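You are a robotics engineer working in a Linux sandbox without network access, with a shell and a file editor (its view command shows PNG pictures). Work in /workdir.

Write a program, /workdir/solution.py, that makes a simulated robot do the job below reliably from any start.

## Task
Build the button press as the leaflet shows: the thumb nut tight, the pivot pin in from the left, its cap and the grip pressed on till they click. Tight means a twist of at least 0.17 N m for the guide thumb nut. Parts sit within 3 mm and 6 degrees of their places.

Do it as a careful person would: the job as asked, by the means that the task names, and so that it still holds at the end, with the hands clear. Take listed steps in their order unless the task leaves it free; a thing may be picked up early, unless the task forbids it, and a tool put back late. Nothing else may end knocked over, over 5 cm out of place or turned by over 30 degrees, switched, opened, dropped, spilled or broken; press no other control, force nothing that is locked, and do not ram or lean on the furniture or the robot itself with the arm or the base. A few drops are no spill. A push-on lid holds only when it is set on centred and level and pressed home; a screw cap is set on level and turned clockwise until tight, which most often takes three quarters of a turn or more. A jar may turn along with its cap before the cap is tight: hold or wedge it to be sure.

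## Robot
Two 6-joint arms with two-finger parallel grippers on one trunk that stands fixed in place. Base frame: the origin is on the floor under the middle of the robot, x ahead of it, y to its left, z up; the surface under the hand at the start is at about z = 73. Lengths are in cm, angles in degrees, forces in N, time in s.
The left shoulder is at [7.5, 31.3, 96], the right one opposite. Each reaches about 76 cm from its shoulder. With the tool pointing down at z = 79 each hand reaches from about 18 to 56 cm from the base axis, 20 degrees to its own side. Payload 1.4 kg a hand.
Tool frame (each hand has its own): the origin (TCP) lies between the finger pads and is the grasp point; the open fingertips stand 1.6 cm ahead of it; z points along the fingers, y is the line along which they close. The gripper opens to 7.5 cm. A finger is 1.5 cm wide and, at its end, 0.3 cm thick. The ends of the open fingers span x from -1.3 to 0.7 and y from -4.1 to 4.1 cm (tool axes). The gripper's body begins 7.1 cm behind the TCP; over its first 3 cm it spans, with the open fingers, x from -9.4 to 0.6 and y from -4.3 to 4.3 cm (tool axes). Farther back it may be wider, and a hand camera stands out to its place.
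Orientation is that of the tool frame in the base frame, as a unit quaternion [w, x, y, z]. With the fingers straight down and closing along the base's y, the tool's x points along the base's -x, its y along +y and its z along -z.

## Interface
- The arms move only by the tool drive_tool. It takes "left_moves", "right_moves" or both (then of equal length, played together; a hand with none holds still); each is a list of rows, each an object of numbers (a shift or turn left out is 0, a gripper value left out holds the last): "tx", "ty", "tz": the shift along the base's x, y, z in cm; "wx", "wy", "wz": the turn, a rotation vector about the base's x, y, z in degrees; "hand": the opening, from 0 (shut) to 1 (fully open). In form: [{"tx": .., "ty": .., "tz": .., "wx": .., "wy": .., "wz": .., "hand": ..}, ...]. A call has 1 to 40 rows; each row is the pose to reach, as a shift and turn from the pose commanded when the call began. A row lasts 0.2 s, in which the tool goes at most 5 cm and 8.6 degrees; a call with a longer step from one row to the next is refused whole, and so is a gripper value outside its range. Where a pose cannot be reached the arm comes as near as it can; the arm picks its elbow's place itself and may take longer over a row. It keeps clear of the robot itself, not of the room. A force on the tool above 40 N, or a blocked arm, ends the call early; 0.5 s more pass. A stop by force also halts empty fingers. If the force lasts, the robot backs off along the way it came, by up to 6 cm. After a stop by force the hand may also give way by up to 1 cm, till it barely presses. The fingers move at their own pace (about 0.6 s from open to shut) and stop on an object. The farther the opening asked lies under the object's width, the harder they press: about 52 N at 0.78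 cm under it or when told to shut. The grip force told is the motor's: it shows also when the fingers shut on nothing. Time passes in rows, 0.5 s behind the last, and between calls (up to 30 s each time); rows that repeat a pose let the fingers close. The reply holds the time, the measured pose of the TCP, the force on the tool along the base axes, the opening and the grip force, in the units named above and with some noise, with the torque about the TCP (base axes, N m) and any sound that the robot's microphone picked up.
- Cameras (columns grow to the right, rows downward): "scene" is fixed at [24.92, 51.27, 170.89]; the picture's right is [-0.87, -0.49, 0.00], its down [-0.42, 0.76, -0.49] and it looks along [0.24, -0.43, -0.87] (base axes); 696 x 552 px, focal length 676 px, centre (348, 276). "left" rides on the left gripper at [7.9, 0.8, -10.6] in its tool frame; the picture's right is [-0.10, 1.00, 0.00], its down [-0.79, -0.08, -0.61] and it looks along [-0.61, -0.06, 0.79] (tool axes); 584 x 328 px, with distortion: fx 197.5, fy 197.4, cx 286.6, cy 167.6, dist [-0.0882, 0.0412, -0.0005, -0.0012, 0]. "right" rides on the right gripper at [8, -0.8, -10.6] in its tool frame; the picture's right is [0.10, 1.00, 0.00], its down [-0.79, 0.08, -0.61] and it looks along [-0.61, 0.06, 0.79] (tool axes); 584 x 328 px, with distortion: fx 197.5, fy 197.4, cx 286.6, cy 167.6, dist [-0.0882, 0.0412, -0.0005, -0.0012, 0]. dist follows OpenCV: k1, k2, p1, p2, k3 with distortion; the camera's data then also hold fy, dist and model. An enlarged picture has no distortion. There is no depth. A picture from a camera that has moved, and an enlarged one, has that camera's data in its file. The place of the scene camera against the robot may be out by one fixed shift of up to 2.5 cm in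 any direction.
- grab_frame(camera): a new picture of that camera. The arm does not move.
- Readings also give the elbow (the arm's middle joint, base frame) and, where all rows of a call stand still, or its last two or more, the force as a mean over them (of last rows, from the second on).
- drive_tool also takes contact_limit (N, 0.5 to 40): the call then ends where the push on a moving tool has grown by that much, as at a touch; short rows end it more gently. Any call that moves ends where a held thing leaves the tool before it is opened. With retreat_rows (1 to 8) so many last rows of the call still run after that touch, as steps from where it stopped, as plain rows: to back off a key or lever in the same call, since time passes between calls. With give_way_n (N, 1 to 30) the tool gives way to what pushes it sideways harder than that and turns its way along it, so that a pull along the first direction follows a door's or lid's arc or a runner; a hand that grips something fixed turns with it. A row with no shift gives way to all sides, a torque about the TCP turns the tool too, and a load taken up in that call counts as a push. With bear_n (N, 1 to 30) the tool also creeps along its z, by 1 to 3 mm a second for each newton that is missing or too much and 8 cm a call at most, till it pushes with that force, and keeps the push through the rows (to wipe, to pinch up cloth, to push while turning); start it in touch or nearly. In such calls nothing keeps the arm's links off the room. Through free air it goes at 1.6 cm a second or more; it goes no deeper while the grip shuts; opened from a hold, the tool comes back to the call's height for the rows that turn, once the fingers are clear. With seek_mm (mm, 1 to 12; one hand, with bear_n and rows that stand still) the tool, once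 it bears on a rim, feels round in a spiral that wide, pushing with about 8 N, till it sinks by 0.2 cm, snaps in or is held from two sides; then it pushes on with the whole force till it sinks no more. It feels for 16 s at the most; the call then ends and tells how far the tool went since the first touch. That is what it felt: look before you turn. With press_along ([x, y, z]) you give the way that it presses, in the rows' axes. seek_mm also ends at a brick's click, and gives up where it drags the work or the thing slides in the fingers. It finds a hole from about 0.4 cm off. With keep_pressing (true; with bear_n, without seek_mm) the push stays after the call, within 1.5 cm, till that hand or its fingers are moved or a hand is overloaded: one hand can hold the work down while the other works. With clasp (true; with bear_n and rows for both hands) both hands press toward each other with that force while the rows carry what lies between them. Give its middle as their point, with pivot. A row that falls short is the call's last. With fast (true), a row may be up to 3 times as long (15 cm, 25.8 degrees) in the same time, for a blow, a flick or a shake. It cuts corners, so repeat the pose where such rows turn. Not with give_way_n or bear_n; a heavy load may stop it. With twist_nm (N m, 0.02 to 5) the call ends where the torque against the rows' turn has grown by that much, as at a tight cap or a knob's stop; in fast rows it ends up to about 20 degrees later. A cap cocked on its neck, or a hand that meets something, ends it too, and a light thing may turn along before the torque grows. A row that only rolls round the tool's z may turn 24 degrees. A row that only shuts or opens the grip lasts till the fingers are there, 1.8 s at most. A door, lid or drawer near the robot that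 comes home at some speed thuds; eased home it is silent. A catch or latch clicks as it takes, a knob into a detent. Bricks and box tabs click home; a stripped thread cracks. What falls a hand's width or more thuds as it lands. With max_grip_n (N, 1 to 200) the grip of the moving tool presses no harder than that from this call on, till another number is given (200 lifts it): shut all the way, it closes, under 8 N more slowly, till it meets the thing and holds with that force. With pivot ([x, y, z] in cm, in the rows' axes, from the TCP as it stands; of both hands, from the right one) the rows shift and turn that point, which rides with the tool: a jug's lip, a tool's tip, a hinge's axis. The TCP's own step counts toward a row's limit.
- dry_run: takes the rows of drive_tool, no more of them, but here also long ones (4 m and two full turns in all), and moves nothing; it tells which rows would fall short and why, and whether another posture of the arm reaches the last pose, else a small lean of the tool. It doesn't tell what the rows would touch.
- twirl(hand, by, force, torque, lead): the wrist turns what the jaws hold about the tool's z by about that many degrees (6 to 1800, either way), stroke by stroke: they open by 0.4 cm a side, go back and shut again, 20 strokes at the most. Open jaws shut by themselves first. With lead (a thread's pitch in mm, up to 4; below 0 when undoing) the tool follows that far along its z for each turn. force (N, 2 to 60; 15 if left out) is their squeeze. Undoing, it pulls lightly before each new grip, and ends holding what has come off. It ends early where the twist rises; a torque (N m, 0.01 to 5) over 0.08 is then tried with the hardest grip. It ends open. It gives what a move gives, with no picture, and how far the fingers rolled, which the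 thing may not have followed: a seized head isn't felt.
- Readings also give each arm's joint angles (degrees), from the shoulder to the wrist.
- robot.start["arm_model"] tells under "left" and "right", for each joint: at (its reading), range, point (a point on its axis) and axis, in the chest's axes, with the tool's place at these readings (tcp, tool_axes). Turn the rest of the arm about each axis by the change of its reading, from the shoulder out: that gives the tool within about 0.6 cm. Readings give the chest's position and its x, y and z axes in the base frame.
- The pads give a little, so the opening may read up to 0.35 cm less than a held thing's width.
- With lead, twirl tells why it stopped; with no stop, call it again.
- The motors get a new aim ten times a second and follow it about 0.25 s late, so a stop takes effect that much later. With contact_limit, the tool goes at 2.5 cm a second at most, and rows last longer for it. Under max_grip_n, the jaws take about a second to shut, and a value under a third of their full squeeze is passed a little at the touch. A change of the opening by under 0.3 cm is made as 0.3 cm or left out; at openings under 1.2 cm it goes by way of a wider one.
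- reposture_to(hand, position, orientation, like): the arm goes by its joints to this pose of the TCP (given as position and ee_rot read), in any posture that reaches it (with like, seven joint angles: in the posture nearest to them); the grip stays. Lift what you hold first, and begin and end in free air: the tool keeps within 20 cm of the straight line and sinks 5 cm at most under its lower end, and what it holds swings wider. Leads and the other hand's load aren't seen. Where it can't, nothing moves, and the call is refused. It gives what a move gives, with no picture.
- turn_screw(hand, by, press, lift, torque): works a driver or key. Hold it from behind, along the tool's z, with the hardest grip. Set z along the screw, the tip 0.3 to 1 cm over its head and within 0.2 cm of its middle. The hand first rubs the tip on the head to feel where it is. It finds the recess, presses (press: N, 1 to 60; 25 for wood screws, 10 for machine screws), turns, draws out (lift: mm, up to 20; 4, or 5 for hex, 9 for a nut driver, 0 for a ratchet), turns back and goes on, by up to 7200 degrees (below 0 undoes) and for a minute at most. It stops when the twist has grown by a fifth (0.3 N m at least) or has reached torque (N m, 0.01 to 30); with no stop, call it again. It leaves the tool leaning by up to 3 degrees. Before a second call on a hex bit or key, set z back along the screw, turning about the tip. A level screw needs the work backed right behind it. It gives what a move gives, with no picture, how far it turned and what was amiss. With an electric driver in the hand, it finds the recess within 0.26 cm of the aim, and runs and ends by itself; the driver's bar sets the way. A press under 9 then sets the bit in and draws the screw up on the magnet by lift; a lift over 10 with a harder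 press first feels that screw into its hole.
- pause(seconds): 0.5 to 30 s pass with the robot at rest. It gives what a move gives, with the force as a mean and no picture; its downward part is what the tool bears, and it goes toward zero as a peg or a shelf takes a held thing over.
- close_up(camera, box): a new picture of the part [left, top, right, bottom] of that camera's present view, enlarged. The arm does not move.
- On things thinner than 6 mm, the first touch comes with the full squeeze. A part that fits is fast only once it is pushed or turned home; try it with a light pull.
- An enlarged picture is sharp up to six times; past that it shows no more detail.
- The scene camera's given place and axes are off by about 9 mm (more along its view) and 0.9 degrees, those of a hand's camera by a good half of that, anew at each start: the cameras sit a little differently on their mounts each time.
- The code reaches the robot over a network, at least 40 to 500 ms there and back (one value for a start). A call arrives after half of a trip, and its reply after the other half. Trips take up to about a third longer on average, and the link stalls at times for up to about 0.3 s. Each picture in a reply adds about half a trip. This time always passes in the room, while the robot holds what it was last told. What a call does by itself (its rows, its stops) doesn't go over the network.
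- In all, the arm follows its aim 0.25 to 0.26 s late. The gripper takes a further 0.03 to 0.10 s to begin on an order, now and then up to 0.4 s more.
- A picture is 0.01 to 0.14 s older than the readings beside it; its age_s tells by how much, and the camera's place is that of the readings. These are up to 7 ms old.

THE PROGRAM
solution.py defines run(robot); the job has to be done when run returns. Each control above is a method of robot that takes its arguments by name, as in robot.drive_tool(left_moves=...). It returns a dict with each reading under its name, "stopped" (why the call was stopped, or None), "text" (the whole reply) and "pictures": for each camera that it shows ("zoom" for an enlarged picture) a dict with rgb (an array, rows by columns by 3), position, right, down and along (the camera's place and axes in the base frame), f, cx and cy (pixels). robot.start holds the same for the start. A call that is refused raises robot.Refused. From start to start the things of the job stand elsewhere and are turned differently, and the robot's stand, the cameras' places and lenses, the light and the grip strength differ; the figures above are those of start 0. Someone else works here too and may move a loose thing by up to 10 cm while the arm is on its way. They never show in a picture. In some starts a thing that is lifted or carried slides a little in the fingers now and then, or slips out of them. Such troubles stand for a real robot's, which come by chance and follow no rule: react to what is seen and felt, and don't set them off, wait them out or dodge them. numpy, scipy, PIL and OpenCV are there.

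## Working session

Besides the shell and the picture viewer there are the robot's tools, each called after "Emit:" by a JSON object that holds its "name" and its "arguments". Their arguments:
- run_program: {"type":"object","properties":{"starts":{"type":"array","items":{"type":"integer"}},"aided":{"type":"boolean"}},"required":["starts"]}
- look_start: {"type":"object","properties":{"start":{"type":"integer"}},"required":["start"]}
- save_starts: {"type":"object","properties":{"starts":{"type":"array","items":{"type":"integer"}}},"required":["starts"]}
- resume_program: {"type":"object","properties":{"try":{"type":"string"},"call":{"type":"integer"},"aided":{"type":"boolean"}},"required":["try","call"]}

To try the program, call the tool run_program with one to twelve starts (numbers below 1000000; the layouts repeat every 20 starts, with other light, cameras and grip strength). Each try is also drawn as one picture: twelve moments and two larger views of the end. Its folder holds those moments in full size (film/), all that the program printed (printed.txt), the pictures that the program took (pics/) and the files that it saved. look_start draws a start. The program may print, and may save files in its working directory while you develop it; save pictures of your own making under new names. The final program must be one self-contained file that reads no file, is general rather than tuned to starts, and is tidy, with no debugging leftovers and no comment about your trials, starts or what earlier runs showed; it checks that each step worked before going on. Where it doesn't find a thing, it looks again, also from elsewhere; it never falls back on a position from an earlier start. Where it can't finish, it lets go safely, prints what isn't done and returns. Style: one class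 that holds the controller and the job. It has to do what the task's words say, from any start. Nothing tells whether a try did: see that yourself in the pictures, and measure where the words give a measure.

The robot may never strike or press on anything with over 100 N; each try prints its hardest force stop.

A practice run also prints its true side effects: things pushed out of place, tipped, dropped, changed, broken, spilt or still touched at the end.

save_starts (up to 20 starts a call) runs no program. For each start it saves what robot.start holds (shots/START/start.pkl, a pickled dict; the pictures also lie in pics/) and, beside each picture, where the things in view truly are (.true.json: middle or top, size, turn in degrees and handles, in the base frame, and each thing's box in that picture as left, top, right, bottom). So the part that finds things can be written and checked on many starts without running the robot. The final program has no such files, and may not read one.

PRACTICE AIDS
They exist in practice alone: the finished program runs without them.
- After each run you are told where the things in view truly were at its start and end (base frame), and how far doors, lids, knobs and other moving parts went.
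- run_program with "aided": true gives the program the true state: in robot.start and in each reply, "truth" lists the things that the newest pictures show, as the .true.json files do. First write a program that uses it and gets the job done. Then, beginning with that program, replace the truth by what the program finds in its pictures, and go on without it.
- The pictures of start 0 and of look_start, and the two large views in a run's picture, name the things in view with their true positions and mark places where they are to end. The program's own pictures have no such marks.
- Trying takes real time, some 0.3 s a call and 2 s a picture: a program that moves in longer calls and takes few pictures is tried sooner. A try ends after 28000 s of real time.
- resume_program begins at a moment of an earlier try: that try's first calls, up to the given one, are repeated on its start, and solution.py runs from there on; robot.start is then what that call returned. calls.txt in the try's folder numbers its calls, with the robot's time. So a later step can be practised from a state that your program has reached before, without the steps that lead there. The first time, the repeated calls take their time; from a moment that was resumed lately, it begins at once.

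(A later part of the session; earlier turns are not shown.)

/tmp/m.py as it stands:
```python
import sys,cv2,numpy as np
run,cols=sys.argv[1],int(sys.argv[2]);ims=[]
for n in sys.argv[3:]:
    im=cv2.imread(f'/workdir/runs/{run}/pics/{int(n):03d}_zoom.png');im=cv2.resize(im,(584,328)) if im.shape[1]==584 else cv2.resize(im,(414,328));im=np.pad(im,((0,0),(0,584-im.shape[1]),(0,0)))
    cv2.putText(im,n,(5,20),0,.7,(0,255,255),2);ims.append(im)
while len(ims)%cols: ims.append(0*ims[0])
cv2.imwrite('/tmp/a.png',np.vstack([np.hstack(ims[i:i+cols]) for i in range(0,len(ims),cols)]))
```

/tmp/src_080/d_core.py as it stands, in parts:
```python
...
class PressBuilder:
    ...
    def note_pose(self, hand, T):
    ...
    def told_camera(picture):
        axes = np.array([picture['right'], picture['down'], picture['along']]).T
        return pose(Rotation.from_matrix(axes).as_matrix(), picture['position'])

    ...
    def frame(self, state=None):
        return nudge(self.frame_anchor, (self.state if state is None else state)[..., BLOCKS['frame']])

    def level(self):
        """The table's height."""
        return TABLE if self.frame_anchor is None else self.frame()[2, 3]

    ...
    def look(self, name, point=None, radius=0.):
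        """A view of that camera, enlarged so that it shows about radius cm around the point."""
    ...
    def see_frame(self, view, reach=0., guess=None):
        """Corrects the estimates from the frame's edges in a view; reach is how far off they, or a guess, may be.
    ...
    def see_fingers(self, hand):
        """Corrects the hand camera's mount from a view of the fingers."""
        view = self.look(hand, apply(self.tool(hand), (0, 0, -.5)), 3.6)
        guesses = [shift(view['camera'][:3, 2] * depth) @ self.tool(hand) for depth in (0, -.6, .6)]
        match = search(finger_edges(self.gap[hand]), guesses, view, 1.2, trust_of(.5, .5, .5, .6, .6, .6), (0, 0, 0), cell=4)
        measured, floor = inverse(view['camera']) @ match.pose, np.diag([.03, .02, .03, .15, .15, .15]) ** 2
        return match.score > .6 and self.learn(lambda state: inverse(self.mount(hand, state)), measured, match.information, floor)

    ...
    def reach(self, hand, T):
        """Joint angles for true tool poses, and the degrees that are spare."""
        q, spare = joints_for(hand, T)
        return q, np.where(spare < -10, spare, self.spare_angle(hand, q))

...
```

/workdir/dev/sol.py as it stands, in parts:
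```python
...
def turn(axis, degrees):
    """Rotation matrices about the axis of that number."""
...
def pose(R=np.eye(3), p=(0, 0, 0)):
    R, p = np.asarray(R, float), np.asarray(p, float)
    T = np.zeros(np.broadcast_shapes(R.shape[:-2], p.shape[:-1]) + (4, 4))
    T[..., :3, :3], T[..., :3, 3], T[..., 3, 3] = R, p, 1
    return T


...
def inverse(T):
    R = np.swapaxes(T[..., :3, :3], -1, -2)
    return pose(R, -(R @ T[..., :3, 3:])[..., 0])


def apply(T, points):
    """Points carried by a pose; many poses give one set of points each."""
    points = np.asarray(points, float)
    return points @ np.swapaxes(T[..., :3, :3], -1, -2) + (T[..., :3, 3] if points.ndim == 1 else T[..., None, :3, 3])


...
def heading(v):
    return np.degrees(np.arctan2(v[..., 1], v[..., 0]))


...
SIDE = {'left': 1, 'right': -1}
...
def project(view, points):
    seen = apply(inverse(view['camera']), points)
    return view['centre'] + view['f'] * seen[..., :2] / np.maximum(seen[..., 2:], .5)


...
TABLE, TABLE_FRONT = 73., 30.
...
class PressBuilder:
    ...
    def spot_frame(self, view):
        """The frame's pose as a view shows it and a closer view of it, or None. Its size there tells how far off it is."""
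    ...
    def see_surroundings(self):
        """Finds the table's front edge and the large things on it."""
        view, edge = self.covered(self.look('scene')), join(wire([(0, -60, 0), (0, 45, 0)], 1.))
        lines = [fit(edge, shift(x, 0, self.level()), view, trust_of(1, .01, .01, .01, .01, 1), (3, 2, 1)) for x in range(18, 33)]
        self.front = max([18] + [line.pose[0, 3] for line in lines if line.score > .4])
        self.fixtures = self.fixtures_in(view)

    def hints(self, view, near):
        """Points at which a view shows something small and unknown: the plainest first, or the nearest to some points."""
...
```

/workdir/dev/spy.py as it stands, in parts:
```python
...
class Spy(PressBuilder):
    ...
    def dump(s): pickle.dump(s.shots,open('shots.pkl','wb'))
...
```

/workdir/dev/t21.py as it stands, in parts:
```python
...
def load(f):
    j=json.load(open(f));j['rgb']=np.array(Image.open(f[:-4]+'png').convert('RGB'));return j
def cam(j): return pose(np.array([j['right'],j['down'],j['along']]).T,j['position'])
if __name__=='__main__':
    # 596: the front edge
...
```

View /tmp/b.png

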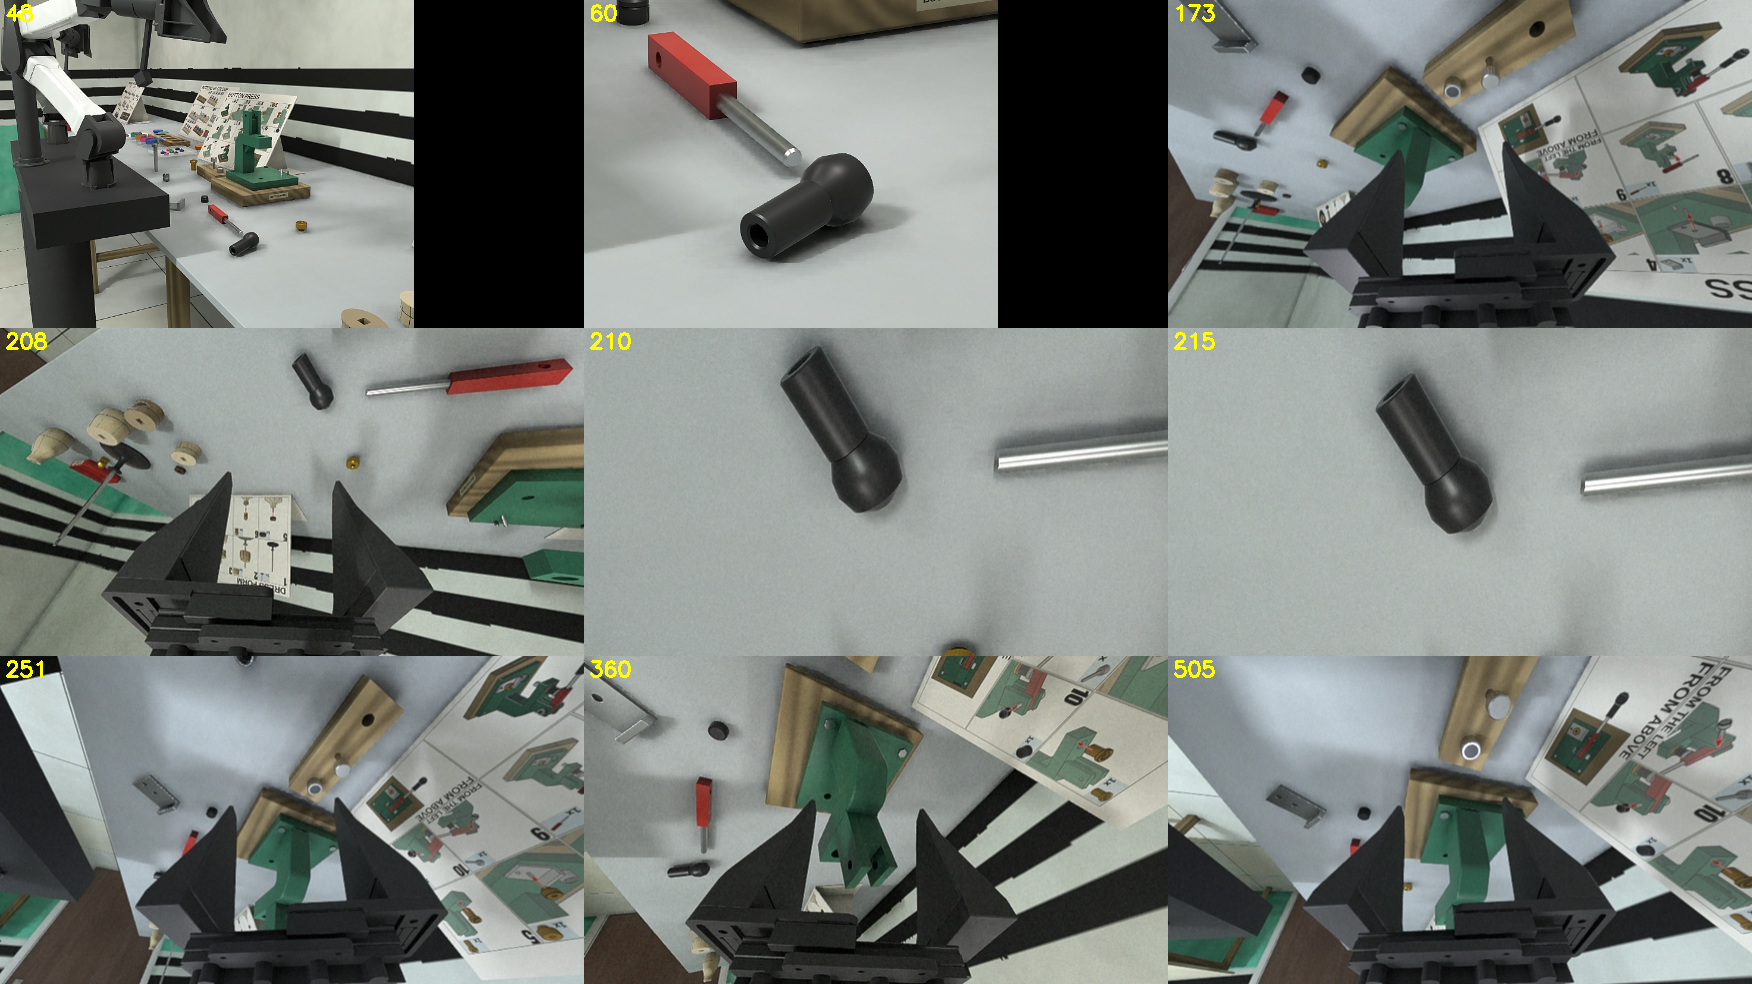

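```bash
cd /workdir/dev; python /tmp/m.py 090_start596 3 162 551 1018 1496 1920 2540; cp /tmp/a.png /tmp/b.png; cd ..; grep -n "^def search" -A48 src/b_vision.py; grep -n "def take(" -A45 src/f_parts.py; cat dev/full.py | head -70; awk 'NR%100==0' runs/090_start596/calls.txt | tr '\n' ';'
```

```text
266:def search(shape, poses, view, reach, trust, middle, level=False, cell=2, tries=4):
267-    """The best fit from several poses, each slid by up to reach cm across the view (with level: over the table)."""
268-    seeds, shapes = [], variants(shape)
269-    for T, shape in product(poses, shapes):
270-        centre = apply(T, middle)
271-        depth = max(apply(inverse(view['camera']), centre)[2], 3.)
272-        scores = sweep(shape, T, view, int(min(reach * view['f'] / depth, 300)) + cell, cell)
273-        peaks = np.argwhere((scores == cv2.dilate(scores, np.ones((5, 5)))) & (scores > .75 * scores.max()))
274-        for y, x in peaks[np.argsort(-scores[tuple(peaks.T)])[:tries]]:
275-            slide = (np.array([x, y]) - len(scores) // 2) * cell
276-            step = (on_level(view, project(view, centre) + slide, centre[2]) - centre if level
277-                    else view['camera'][:3, :2] @ slide * depth / view['f'])
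278-            seeds.append((scores[y, x], shape, shift(step) @ T))
279-    seeds.sort(key=lambda seed: -seed[0])
280-    fits = [fit(shape, T, view, trust, (1.5 * cell, 2, 1)) for _, shape, T in seeds[:tries + len(shapes) - 1]]
281-    return max(fits, key=lambda match: match.score, default=Match(poses[0], 0., 0, np.zeros((6, 6))))
282-
283-
284-def tints(rgb, white):
285-    """Which pixels are green, yellow, red, black or grey, if white is the table's colour."""
286-    r, g, b = np.moveaxis((np.float32(rgb) + 4) / (white + 4), -1, 0)
287-    masks = dict(green=(g > 1.22 * r) & (g > 1.04 * b), yellow=(r > 1.25 * b) & (g > 1.12 * b) & (r > .95 * g),
288-                 red=(r > 1.3 * g) & (g - b < .3 * (r - b)))
289-    plain = ~(masks['green'] | masks['yellow'] | masks['red'])
290-    return dict(masks, black=~masks['green'] & (r + g + b < 2.1) & (r - b < .15), grey=plain)
291-
292-
293-def tint_share(view, points, tint):
294-    """The share of the points at which the view shows that tint."""
295-    points = points[in_view(view, points)]
296-    points = points[~hidden(points, view['camera'][:3, 3], view['cover']['solids'])]
297-    columns, rows = project(view, points).round().astype(int).T
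298-    return tints(view['rgb'][rows, columns], view['white'])[tint].sum() / max(len(points), 1)
299-
300-
301-def clutter(view, pixels):
302-    """Strength of the edges that run in more than one direction within that many pixels."""
303-    xx, xy, yy = np.moveaxis(view['tensor'], -1, 0)
304-    weight = strength(view, np.sqrt(xx + yy) / 1.5) ** 2 / (xx + yy + 1e-12)
305-    xx, xy, yy = (cv2.GaussianBlur(product * weight, (0, 0), pixels) for product in (xx, xy, yy))
306-    return (xx + yy) / 2 - np.hypot((xx - yy) / 2, xy)
307-
308-
309-def crowding(view, points, level):
310-    """The share of sharp edges on the table that a view shows around some points, where nothing known lies."""
311-    cm = view['f'] / np.linalg.norm(points.mean(0) - view['camera'][:3, 3])
312-    inside = cv2.fillConvexPoly(np.ones(view['size'][::-1], np.uint8), cv2.convexHull(np.int32(project(view, points))), 0)
313-    around = np.argwhere(np.abs(cv2.distanceTransform(inside, cv2.DIST_L2, 3) / cm - 1.7) < 1.2)
314-    around = around[::len(around) // 1500 + 1]
182:    def take(self, hand, name, grasp, skew=0):
183-        """Takes a loose part; returns False if it is not where it was thought to be."""
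184-        place, width = self.loose[name], width_of(name, grasp)
185-        gap = opening(width, skew)
186-        q = self.reach(hand, askew(name, place, skew) @ grasp @ shift(0, 0, -4))[0]
187-        self.clear_of(hand, q)
188-        self.travel(hand, q, gap)
189-        for back, reach, rises in ((1.8, 2., (0, -.5, .5)), (0, .6, (0,))):
190-            view = self.look(hand, apply(place, middle_of(name)), 1.5 + back / 2 + size_of(name) / 2)
191-            seen = self.see_loose(name, place, view, reach, rises)
192-            if seen is None and back and self.shows(view, name):
193-                self.doubt(name)
194-                return False
195-            place = place if seen is None else seen
196-            self.loose[name] = levelled(self.loose[name], place)
197-            T = askew(name, place, skew) @ grasp
198-            if self.reach(hand, T)[1] < -3:
199-                return False
200-            self.slide(hand, T @ shift(0, 0, -back), 1.)
201-            self.settle(hand, T @ shift(0, 0, -back), (0, 0, 1), within=.25 if back else .12)
202-        self.set_gap(hand, 0, max_grip_n=SQUEEZE.get(name, 200))
203-        if not -.45 < self.gap[hand] - width < .25 + abs(skew) / 15:
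204-            self.set_gap(hand, gap)
205-            self.slide(hand, self.tool(hand) @ shift(0, 0, -3), .8)
206-            self.forget(name)
207-            return False
208-        del self.loose[name]
209-        self.note_load(hand, name, askew(name, place, skew * (self.gap[hand] < width + .25)))
210-        self.slide(hand, shift(0, 0, LIFT.get(name, 1.5) + .5) @ self.tool(hand), .6, free=False)
211-        self.check_load(hand)
212-        self.see_held(hand)
213-        return True
214-
215-    def fitting(self, hand, T, seating):
216-        """The pose T, turned about the part's axis so that it suits the present grasp; None if no turn does."""
217-        name = self.held[hand][0]
218-        spins = pose(turn(2, np.arange(-180, 180, 5.) if PARTS[name].spins is None else [0]))
219-        cost = self.costs(hand, name, T, spins @ inverse(self.in_hand(hand)), seating, .7)
220-        return T @ spins[cost.argmin()] if np.isfinite(cost.min()) else None
221-
222-    def carry(self, hand, T):
223-        """Takes the held part to a pose in free air."""
224-        q = self.reach(hand, T @ inverse(self.in_hand(hand)))[0]
225-        self.clear_of(hand, q)
226-        self.travel(hand, q)
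227-        self.check_load(hand)
def run(robot):
    cv2.setNumThreads(1);s=Spy(robot);guarded(s,s.build)
100 208.0 s close_up;200 401.0 s close_up;300 844.8 s drive_tool;400 1232.2 s drive_tool;500 1360.7 s close_up;600 1494.6 s close_up;700 1623.2 s close_up;800 1754.8 s close_up;900 1901.4 s drive_tool;1000 2026.7 s close_up;1100 2159.5 s close_up;1200 2304.4 s close_up;1300 2429.0 s close_up;1400 2561.6 s close_up;1500 2696.0 s close_up;1600 2846.8 s close_up;1700 3033.0 s drive_tool;1800 3373.3 s close_up;1900 3741.5 s close_up;2000 4072.2 s close_up;2100 4436.3 s close_up;2200 4789.5 s close_up;2300 5161.0 s close_up;2400 5494.5 s close_up;2500 5822.2 s close_up;2600 6103.2 s close_up;2700 6467.9 s drive_tool;2800 6789.5 s close_up;
```

View /tmp/b.png

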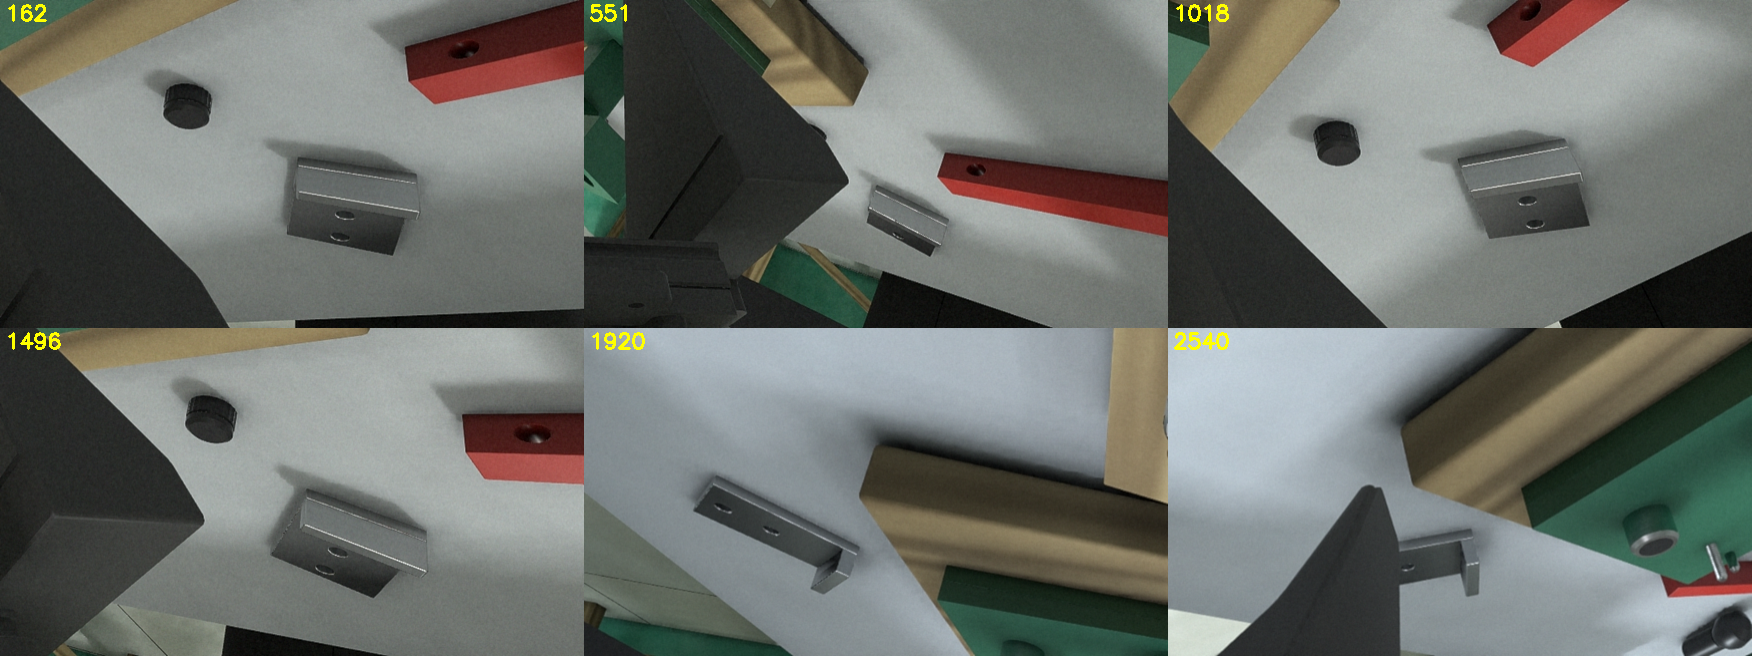

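```bash
cd /workdir/dev; grep -n "def calibrate" -A32 ../src/d_core.py; cat > t22.py <<'E'
from t21 import *
import pickle,re
np.set_printoptions(precision=2,suppress=True,linewidth=170)
class Fake:
    Refused=Exception
    def __init__(s,run,n): s.run=run;s.start=pickle.load(open(f'../shots/{n}/start.pkl','rb'));s.n=0
    def close_up(s,camera,box): return dict(text='',pictures=dict(zoom=s.pic(s.n)))
    def pic(s,n): return load(f'../runs/{s.run}/pics/{n:03d}_zoom.json')
def setup(run,n):
    r=Fake(run,n);s=PressBuilder(r)
    def which(k):
        try: j=json.load(open(f'../runs/{run}/pics/{k:03d}_zoom.json'))
        except FileNotFoundError: return None
        if np.linalg.norm(np.subtract(j['position'],s.lens['scene']['position']))<1: return 'scene'
        return min(SIDE,key=lambda h:abs(j['cx']-s.lens[h]['cx'])) if j['f']<200 else 'hand'
    def view(k,name,whole=False):
        r.n=k;return s.look(name) if whole else s.look(name,np.array([50,0,75.]),5)
    s.which,s.view=which,view
    return s
if __name__=='__main__':
    s=setup('090_start596',596)
    for k in range(3,175):
        w=s.which(k)
        if w and (w!='scene' or k<50):
            j=json.load(open(f'../runs/090_start596/pics/{k:03d}_zoom.json'));print(k,w,round(j['f']),np.round(j['position']),end='; ')
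E
python t22.py; cat ../shots/596/pics/000_scene.true.json | head -c 600; grep -n "true_parts" -A25 spy.py | head -60
```

```text
659:    def calibrate(self, hand, count=5):
660-        """Learns an arm's errors from views of its fingers and of the frame."""
661-        centre = apply(self.frame(), (0, 4, 13))
662-        choices = self.viewpoints(hand, centre, (23, 32), 900)
663-        choices = choices[forward(hand, choices)[:, 2, 3] > TABLE + 19]
664-        taken, good, mounted = [], 0, False
665-        while good < count:
666-            if len(taken) > good + 3 or not len(choices):
667-                raise Trouble(f'the {hand} camera does not see the frame')
668-            near = np.abs(choices - self.joints(hand)).max(1)
669-            novel = np.min([np.linalg.norm((choices - q) * [2, 1, 1, 1, 1.3, .8], axis=1) for q in taken], 0) if taken else 0
670-            taken.append(choices[np.argmax(novel - .5 * near)])
671-            self.travel(hand, taken[-1], 5.)
672-            mounted = mounted or self.see_fingers(hand)
673-            good += self.see_frame(self.look(hand, centre, 13), 5. if good < 2 else 0.)
674-
675-    def watch(self, hand, goal, point, marks, anew):
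676-        """Puts the free hand where its camera sees a point and some marks near it across this hand's line of sight.
677-
678-        It keeps clear of this arm, also when that has gone on to the goal posture."""
679-        helper, arm = OTHER[hand], self.arm_boxes(hand) + self.arm_boxes(hand, goal)
680-        solids, line = self.cover(helper, [self.held[hand][0], self.focus])['solids'], point - self.camera(hand)[:3, 3]
681-        last = point - self.camera(helper)[:3, 3]
682-
683-        def worth(q):
684-            eye = (forward(helper, q) @ self.mount(helper))[:3, 3]
685-            seen = 1 - hidden(marks, eye, solids).mean() - .5 * (anew and angle(point - eye, last) < 25)
686-            return 3 * seen + np.sin(np.radians(angle(point - eye, line))) - np.linalg.norm(point - eye) / 30
687-
688-        here = apply(inverse(self.camera(helper)), point)
689-        if (np.abs(here[:2] / here[2] + [0, .3]).max() < .4 and here[2] > 0 and worth(self.joints(helper)) > 2.9
690-                and self.room(helper, self.joints(helper), self.gap[helper], arm)[1] > 3):
691-            return
4 scene 758 [ -12. -122.  112.]; 6 scene 1955 [ -12. -122.  112.]; 8 scene 1774 [ -12. -122.  112.]; 9 scene 758 [ -12. -122.  112.]; 12 hand 572 [ 31. -31.  97.]; 13 hand 358 [ 31. -31.  97.]; 16 hand 278 [34. -7. 98.]; 19 hand 318 [ 34.  -2. 101.]; 21 hand 358 [ 33. -11. 109.]; 24 hand 350 [ 28. -24. 100.]; 29 hand 572 [31.  6. 93.]; 30 hand 340 [31.  6. 93.]; 33 hand 364 [26. -4. 99.]; 36 hand 348 [ 56.  10. 107.]; 38 hand 342 [36.  9. 97.]; 41 hand 364 [46. 16. 97.]; 44 scene 1974 [ -12. -122.  112.]; 45 scene 758 [ -12. -122.  112.]; 46 scene 1974 [ -12. -122.  112.]; 47 scene 758 [ -12. -122.  112.]; 48 scene 758 [ -12. -122.  112.]; 49 scene 2275 [ -12. -122.  112.]; 66 left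 188 [38. 18. 96.]; 67 hand 275 [38. 18. 96.]; 68 hand 419 [38. 18. 96.]; 69 hand 446 [38. 18. 96.]; 70 hand 389 [38. 18. 96.]; 71 hand 739 [38. 18. 96.]; 72 hand 598 [38. 18. 96.]; 74 hand 651 [38. 18. 96.]; 75 hand 655 [38. 18. 96.]; 76 hand 843 [38. 18. 96.]; 77 hand 687 [38. 18. 96.]; 79 hand 577 [38. 18. 96.]; 80 hand 470 [38. 18. 96.]; 81 hand 600 [38. 18. 96.]; 82 hand 459 [38. 18. 96.]; 84 hand 476 [38. 18. 96.]; 85 hand 539 [38. 18. 96.]; 86 hand 513 [38. 18. 96.]; 87 hand 399 [38. 18. 96.]; 88 hand 789 [38. 18. 96.]; 89 hand 695 [38. 18. 96.]; 91 hand 749 [38. 18. 96.]; 92 hand 557 [38. 18. 96.]; 93 hand 646 [38. 18. 96.]; 94 hand 747 [38. 18. 96.]; 95 hand 646 [38. 18. 96.]; 97 hand 953 [38. 18. 96.]; 98 hand 586 [38. 18. 96.]; 99 hand 909 [38. 18. 96.]; 100 hand 999 [38. 18. 96.]; 101 hand 948 [38. 18. 96.]; 103 hand 894 [38. 18. 96.]; 104 hand 526 [38. 18. 96.]; 105 hand 634 [38. 18. 96.]; 108 hand 872 [30.  7. 96.]; 110 hand 546 [34.  5. 96.]; 114 left 188 [ 43. -66.  99.]; 115 hand 501 [ 43. -66.  99.]; 116 hand 615 [ 43. -66.  99.]; 117 hand 513 [ 43. -66.  99.]; 118 hand 508 [ 43. -66.  99.]; 119 hand 641 [ 43. -66.  99.]; 123 left 188 [ 36.  39. 100.]; 124 hand 817 [ 36.  39. 100.]; 125 hand 779 [ 36.  39. 100.]; 126 hand 737 [ 36.  39. 100.]; 127 hand 887 [ 36.  39. 100.]; 128 hand 796 [ 36.  39. 100.]; 129 hand 852 [ 36.  39. 100.]; 131 hand 957 [ 36.  39. 100.]; 132 hand 714 [ 36.  39. 100.]; 133 hand 735 [ 36.  39. 100.]; 134 hand 785 [ 36.  39. 100.]; 135 hand 687 [ 36.  39. 100.]; 136 hand 930 [ 36.  39. 100.]; 137 hand 849 [ 36.  39. 100.]; 139 hand 687 [ 36.  39. 100.]; 140 hand 757 [ 36.  39. 100.]; 141 hand 717 [ 36.  39. 100.]; 142 hand 916 [ 36.  39. 100.]; 143 hand 799 [ 36.  39. 100.]; 144 hand 705 [ 36.  39. 100.]; 145 hand 997 [ 36.  39.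 100.]; 147 hand 643 [ 36.  39. 100.]; 148 hand 457 [ 36.  39. 100.]; 149 hand 678 [ 36.  39. 100.]; 150 hand 471 [ 36.  39. 100.]; 151 hand 530 [ 36.  39. 100.]; 152 hand 673 [ 36.  39. 100.]; 153 hand 666 [ 36.  39. 100.]; 154 hand 437 [ 36.  39. 100.]; 156 hand 432 [ 36.  39. 100.]; 160 left 188 [ 61. -36. 102.]; 161 hand 999 [ 61. -36. 102.]; 162 hand 646 [ 61. -36. 102.]; 163 hand 866 [ 61. -36. 102.]; 164 hand 875 [ 61. -36. 102.]; 168 left 188 [ 15.  22. 105.]; 169 hand 640 [ 15.  22. 105.]; 170 hand 515 [ 15.  22. 105.]; 171 hand 517 [ 15.  22. 105.]; 173 left 188 [40. 17. 99.]; 174 hand 468 [40. 17. 99.]; {"time_s": 0.0, "things": [{"name": "press frame", "centre": [55.1, -12.9, 85.1], "size": [21.5, 20.5, 24.2], "yaw": -2.0, "tilt": 0, "foot_top_z": [73.0, 97.1], "box": [354, 184, 522, 349]}, {"name": "lower die", "centre": [51.3, 4.0, 76.4], "size": [2.4, 2.4, 2.7], "yaw": -94.0, "tilt": 0, "foot_top_z": [75.1, 77.8], "box": [364, 281, 377, 292]}, {"name": "guide bush", "centre": [50.9, 24.2, 74.8], "size": [2.8, 2.8, 3.6], "yaw": 82.0, "tilt": 0, "foot_top_z": [73.0, 76.6], "box": [319, 268, 332, 287]}, {"name": "return spring", "centre": [36.5, 13.7, 74.2], "size": [2.2, 2.2, 2.4], "yaw": -49:    def true_parts(s):
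50-        for k,n in NAMES.items():
51-            t=s.robot.truth.get(n)
52-            if not t or k in s.seated or k in [n for n,_ in s.held.values()]: continue
53-            c=np.array(t['centre']);R=turn(2,t['yaw'])
54-            if k=='block': s.loose[k]=pose(turn(2,t['yaw']+(90 if t['size'][0]<t['size'][1] else 0)),[c[0],c[1],73])
55-            elif k=='guide': s.loose[k]=pose(R,[c[0],c[1],73])@shift(.35,0,0)
56-            elif k=='lever': s.loose[k]=pose(turn(2,t['yaw']),[c[0],c[1],73])@shift(0,7.6,0)
57-            elif k=='grip': s.loose[k]=shift(c[0],c[1],73)@pose(turn(2,t['yaw']+GY))@RESTS['grip'][0]
58-            else: s.loose[k]=shift(c-[0,0,PARTS[k].height/2])
59-def resumed(robot,path):
60-    st=robot.start;d=pickle.load(open(path,'rb'));st['pictures']=d['lens'];s=Spy(robot);s.restore(path);return s
61-def best(view): return max([f[0] for f in view['id']['fits'].values()],default=0)
62-def _wrap(name,fn):
63-    base=getattr(PressBuilder,name,None)
64-    if base: setattr(Spy,name,lambda s,*a,**k: fn(s,lambda:base(s,*a,**k),*a,**k))
65-def _loose(s,f,name,a,view,*r):
66-    T=f();log(f"   v{view['id']['n']} {name} loose {best(view):.2f}",None if T is None else T[:3,3]-a[:3,3]);return T
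67-def _dumping(tag):
68-    def g(s,f,*a,**k):
69-        try: return f()
70-        except Trouble as e:
71-            if __name__!='offline': s.args=[[tuple(b) for b in x] if isinstance(x,list) and x and isinstance(x[0],Box) else x for x in a];s.checkpoint(f'fail_{tag}_{s.robot.n}')
72-            raise
73-    return g
74-_wrap('travel',_dumping('travel'))
--
109:        L=s.loose;s.loose={};s.true_parts();T,s.loose=s.loose,L
110-        e={k:round(float(d),1) for k in L if k in T and (d:=np.linalg.norm(apply(L[k],middle_of(k))-apply(T[k],middle_of(k))))>1.5}
111-    s.say('survey',len(s.shots)-n,'pics; sought',m,'errors',e,'frame',stance_of(s.frame()),tf(s))
112-def _mark(tag):
113-    def g(s,f,*a,**k): r=f();s.checkpoint(tag);return r
114-    return g
115-def _tell(tag):
116-    def g(s,f,*a,**k):
117-        try: r=f()
118-        except Trouble as e: s.say(tag,'TROUBLE',e);raise
119-        s.say(tag,[x for x in a if isinstance(x,(str,Exception))],r if not isinstance(r,tuple) else r[0]);return r
120-    return g
121-for n,fn in dict(do_step=_step,haul=_haul,haul_grasp=_hg,survey=_survey,get_ready=_mark('ready'),bring_home=_mark('home'),
122-  **{k:_tell(k) for k in 'see_seated tighten_nut snap_cap snap_grip press recover forget find_frame inspect_loose set_down lay_down tumble refute enter lower retake leave'.split()}).items(): _wrap(n,fn)
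123-_push=PressBuilder.push
124-def push(s,hand,T,*a,**k):
125-    ok=_push(s,hand,T,*a,**k)
126-    if sys._getframe(1).f_code.co_name=='drag': log('   drag',ok,'off',between(T if T.ndim==2 else T[-1],s.tool(hand)).round(1),'lead',s.lead(hand).round(1),'F',a[1][-1].round(),a[2][-1].round(1),'gap',s.gap[hand])
127-    return ok
128-Spy.push=push
129-_drive=PressBuilder.drive
130-def drive(s,aims,gaps=None,**o):
131-    ok=_drive(s,aims,gaps,**o);by=sys._getframe(1).f_code.co_name
132-    if by=='press': log('   press',ok,*[f"{k[0]} at {apply(inverse(s.frame()),s.tool(k)[:3,3])} q {s.joints(k).round()} maxlead {np.abs(joints_for(k,aims[k])[0]-s.read[k]).max(0).round(1)}" for k in SIDE])
133-    return ok
134-Spy.drive=drive
```

```bash
cd /workdir/dev; grep -n "def see_fingers" -A16 ../src/d_core.py; cat > t23.py <<'E'
from t22 import *
import time
s=setup('090_start596',596);r=s.robot
truth={t['name']:t for t in json.load(open('../shots/596/pics/000_scene.true.json'))['things']}
N=dict(die='lower die',bush='guide bush',spring='return spring',ram='press ram',lever='press lever',pin='pivot pin',guide='edge guide',cap='pivot cap',grip='lever grip',nut='guide thumb nut',block='die block')
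park={h:s.parked[h] for h in SIDE}
def parkall(but=None):
    for h in SIDE:
        if h!=but: s.read[h]=np.array(park[h])
parkall();v=s.view(4,'scene',True);r.n=6;T,near=s.spot_frame(v);print(T[:3,3]);s.frame_anchor=pose(turn(2,heading(T[:3,0])),[*T[:2,3],TABLE]);print(s.see_frame(near,2.,T))
print(s.see_frame(s.view(8,'scene'),6.))
def at(k,h):
    T=s.told_camera(r.pic(k))@inverse(s.mounts[h]);s.read[h]=np.array([np.degrees(np.arctan2(T[1,3]-31.3*SIDE[h],T[0,3]-7.5)),*s.read[h][1:]])
    s.read[h]=s.reach(h,T)[0];s.note_pose(h,T)
for h,fk,ks in (('right',12,(13,16,19,21,24)),('left',29,(30,33,36,38,41))):
    parkall();at(fk,h);s.gap[h]=5.;r.n=fk;print('fingers',s.see_fingers(h))
    for i,k in enumerate(ks): at(k,h);print(k,s.see_frame(s.view(k,h),5. if i<2 else 0.),end=' ')
    s.gap[h]=7.5
parkall()
for k in(44,46): print(s.see_frame(s.view(k,'scene'),2.))
print('frame',apply(s.frame(),(1.75,4.25,12.1)),'level',s.level())
r.n=45;s.see_surroundings();print('front',s.front,len(s.fixtures),[np.round(b.pose[:2,3]-b.half[:2],0).tolist() if hasattr(b,'half') else b for b in s.fixtures][:30])
v=s.view(48,'scene',True);H=s.hints(v,None);print(len(H));print(H[:50].round(1).tolist())
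pickle.dump({k:v for k,v in s.__dict__.items() if k not in('robot','view','which')},open('/tmp/s596.pkl','wb'))
for n,k in N.items():
    if k in truth:
        c=np.array(truth[k]['centre']);b=truth[k]['box'];print(n,c,'pix',project(v,c).round(),(b[0]+b[2])/2,(b[1]+b[3])/2,'nearest hint rank',np.linalg.norm(project(v,H)-project(v,c),axis=1).argmin(),np.linalg.norm(project(v,H)-project(v,c),axis=1).min().round())
E
time python t23.py
```

```text
280:    def see_fingers(self, hand):
281-        """Corrects the hand camera's mount from a view of the fingers."""
282-        view = self.look(hand, apply(self.tool(hand), (0, 0, -.5)), 3.6)
283-        guesses = [shift(view['camera'][:3, 2] * depth) @ self.tool(hand) for depth in (0, -.6, .6)]
284-        match = search(finger_edges(self.gap[hand]), guesses, view, 1.2, trust_of(.5, .5, .5, .6, .6, .6), (0, 0, 0), cell=4)
285-        measured, floor = inverse(view['camera']) @ match.pose, np.diag([.03, .02, .03, .15, .15, .15]) ** 2
286-        return match.score > .6 and self.learn(lambda state: inverse(self.mount(hand, state)), measured, match.information, floor)
287-
288-    # ------------------------------------------------------------ free room
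289-
290-    def arm_boxes(self, hand, q=None, shy=1.):
291-        """Boxes around an arm; shy adds the room that the robot itself keeps around its links."""
292-        q = self.joints(hand) if q is None else q
293-        side, wide = SIDE[hand], self.gap[hand] / 2
294-        boxes = [box_of((-2.5, .7), (-wide - .8, wide + .8), (-1.4, 1.6)), box_of((-6, .7), (-wide - 2, wide + 2), (-4, -1.4)),
295-                 box_of((-9.4, .7), (-max(4.3, wide + 3.3), max(4.3, wide + 3.3)), (-10.1, -4)), post(3.4, (-21, -10), -4.4),
296-                 box_of((7.3, 10.1), (.8 * side - 1.4, .8 * side + 1.4), (-13.1, -10.3)), box_of((-1, 8), (-1, 1), (-13, -11.8))]
[ 54.68 -17.87  76.63]
True
True
fingers True
13 True 16 True 19 False 21 False 24 True fingers True
30 True 33 True 36 True 38 True 41 False True
True
frame [ 55.46 -13.18  84.36] level 72.26803338097983
front 32.384508158356546 11 [[57.0, 16.0], [57.0, 22.0], [57.0, 28.0], [57.0, 34.0], [57.0, 40.0], [57.0, 46.0], [57.0, 52.0], [57.0, 58.0], [57.0, 64.0], [57.0, 70.0], [57.0, 76.0]]
9
[[56.1, 32.1, 73.3], [37.2, 14.4, 73.3], [34.6, -44.4, 73.3], [37.8, -14.5, 73.3], [47.5, -44.4, 73.3], [34.6, -30.6, 73.3], [33.1, -40.8, 73.3], [59.7, -62.9, 73.3], [66.7, 32.0, 73.3]]
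die [51.3  4.  76.4] pix [367. 286.] 370.5 286.5 nearest hint rank 8 18.0
bush [50.9 24.2 74.8] pix [321. 275.] 325.5 277.5 nearest hint rank 0 7.0
spring [36.5 13.7 74.2] pix [276. 297.] 279.5 299.0 nearest hint rank 1 4.0
ram [38.2 28.6 78. ] pix [257. 263.] 261.0 265.0 nearest hint rank 1 42.0
lever [ 34.6 -31.   74. ] pix [378. 365.] 379.5 370.0 nearest hint rank 5 4.0
pin [51.8  9.5 77. ] pix [356. 277.] 359.5 274.5 nearest hint rank 8 17.0
guide [ 27.6 -13.2  74.1] pix [285. 339.] 298.0 344.5 nearest hint rank 1 40.0
cap [ 37.8 -13.   73.8] pix [343. 332.] 344.5 335.5 nearest hint rank 3 7.0
grip [ 30.7 -46.8  74.4] pix [413. 405.] 410.5 410.5 nearest hint rank 6 14.0
nut [ 47.7 -42.8  73.9] pix [506. 375.] 507.0 380.5 nearest hint rank 4 10.0
block [51.8  9.5 74.6] pix [356. 289.] 355.5 291.0 nearest hint rank 8 25.0
real	0m16.689s
user	0m31.971s
sys	0m0.203s
```

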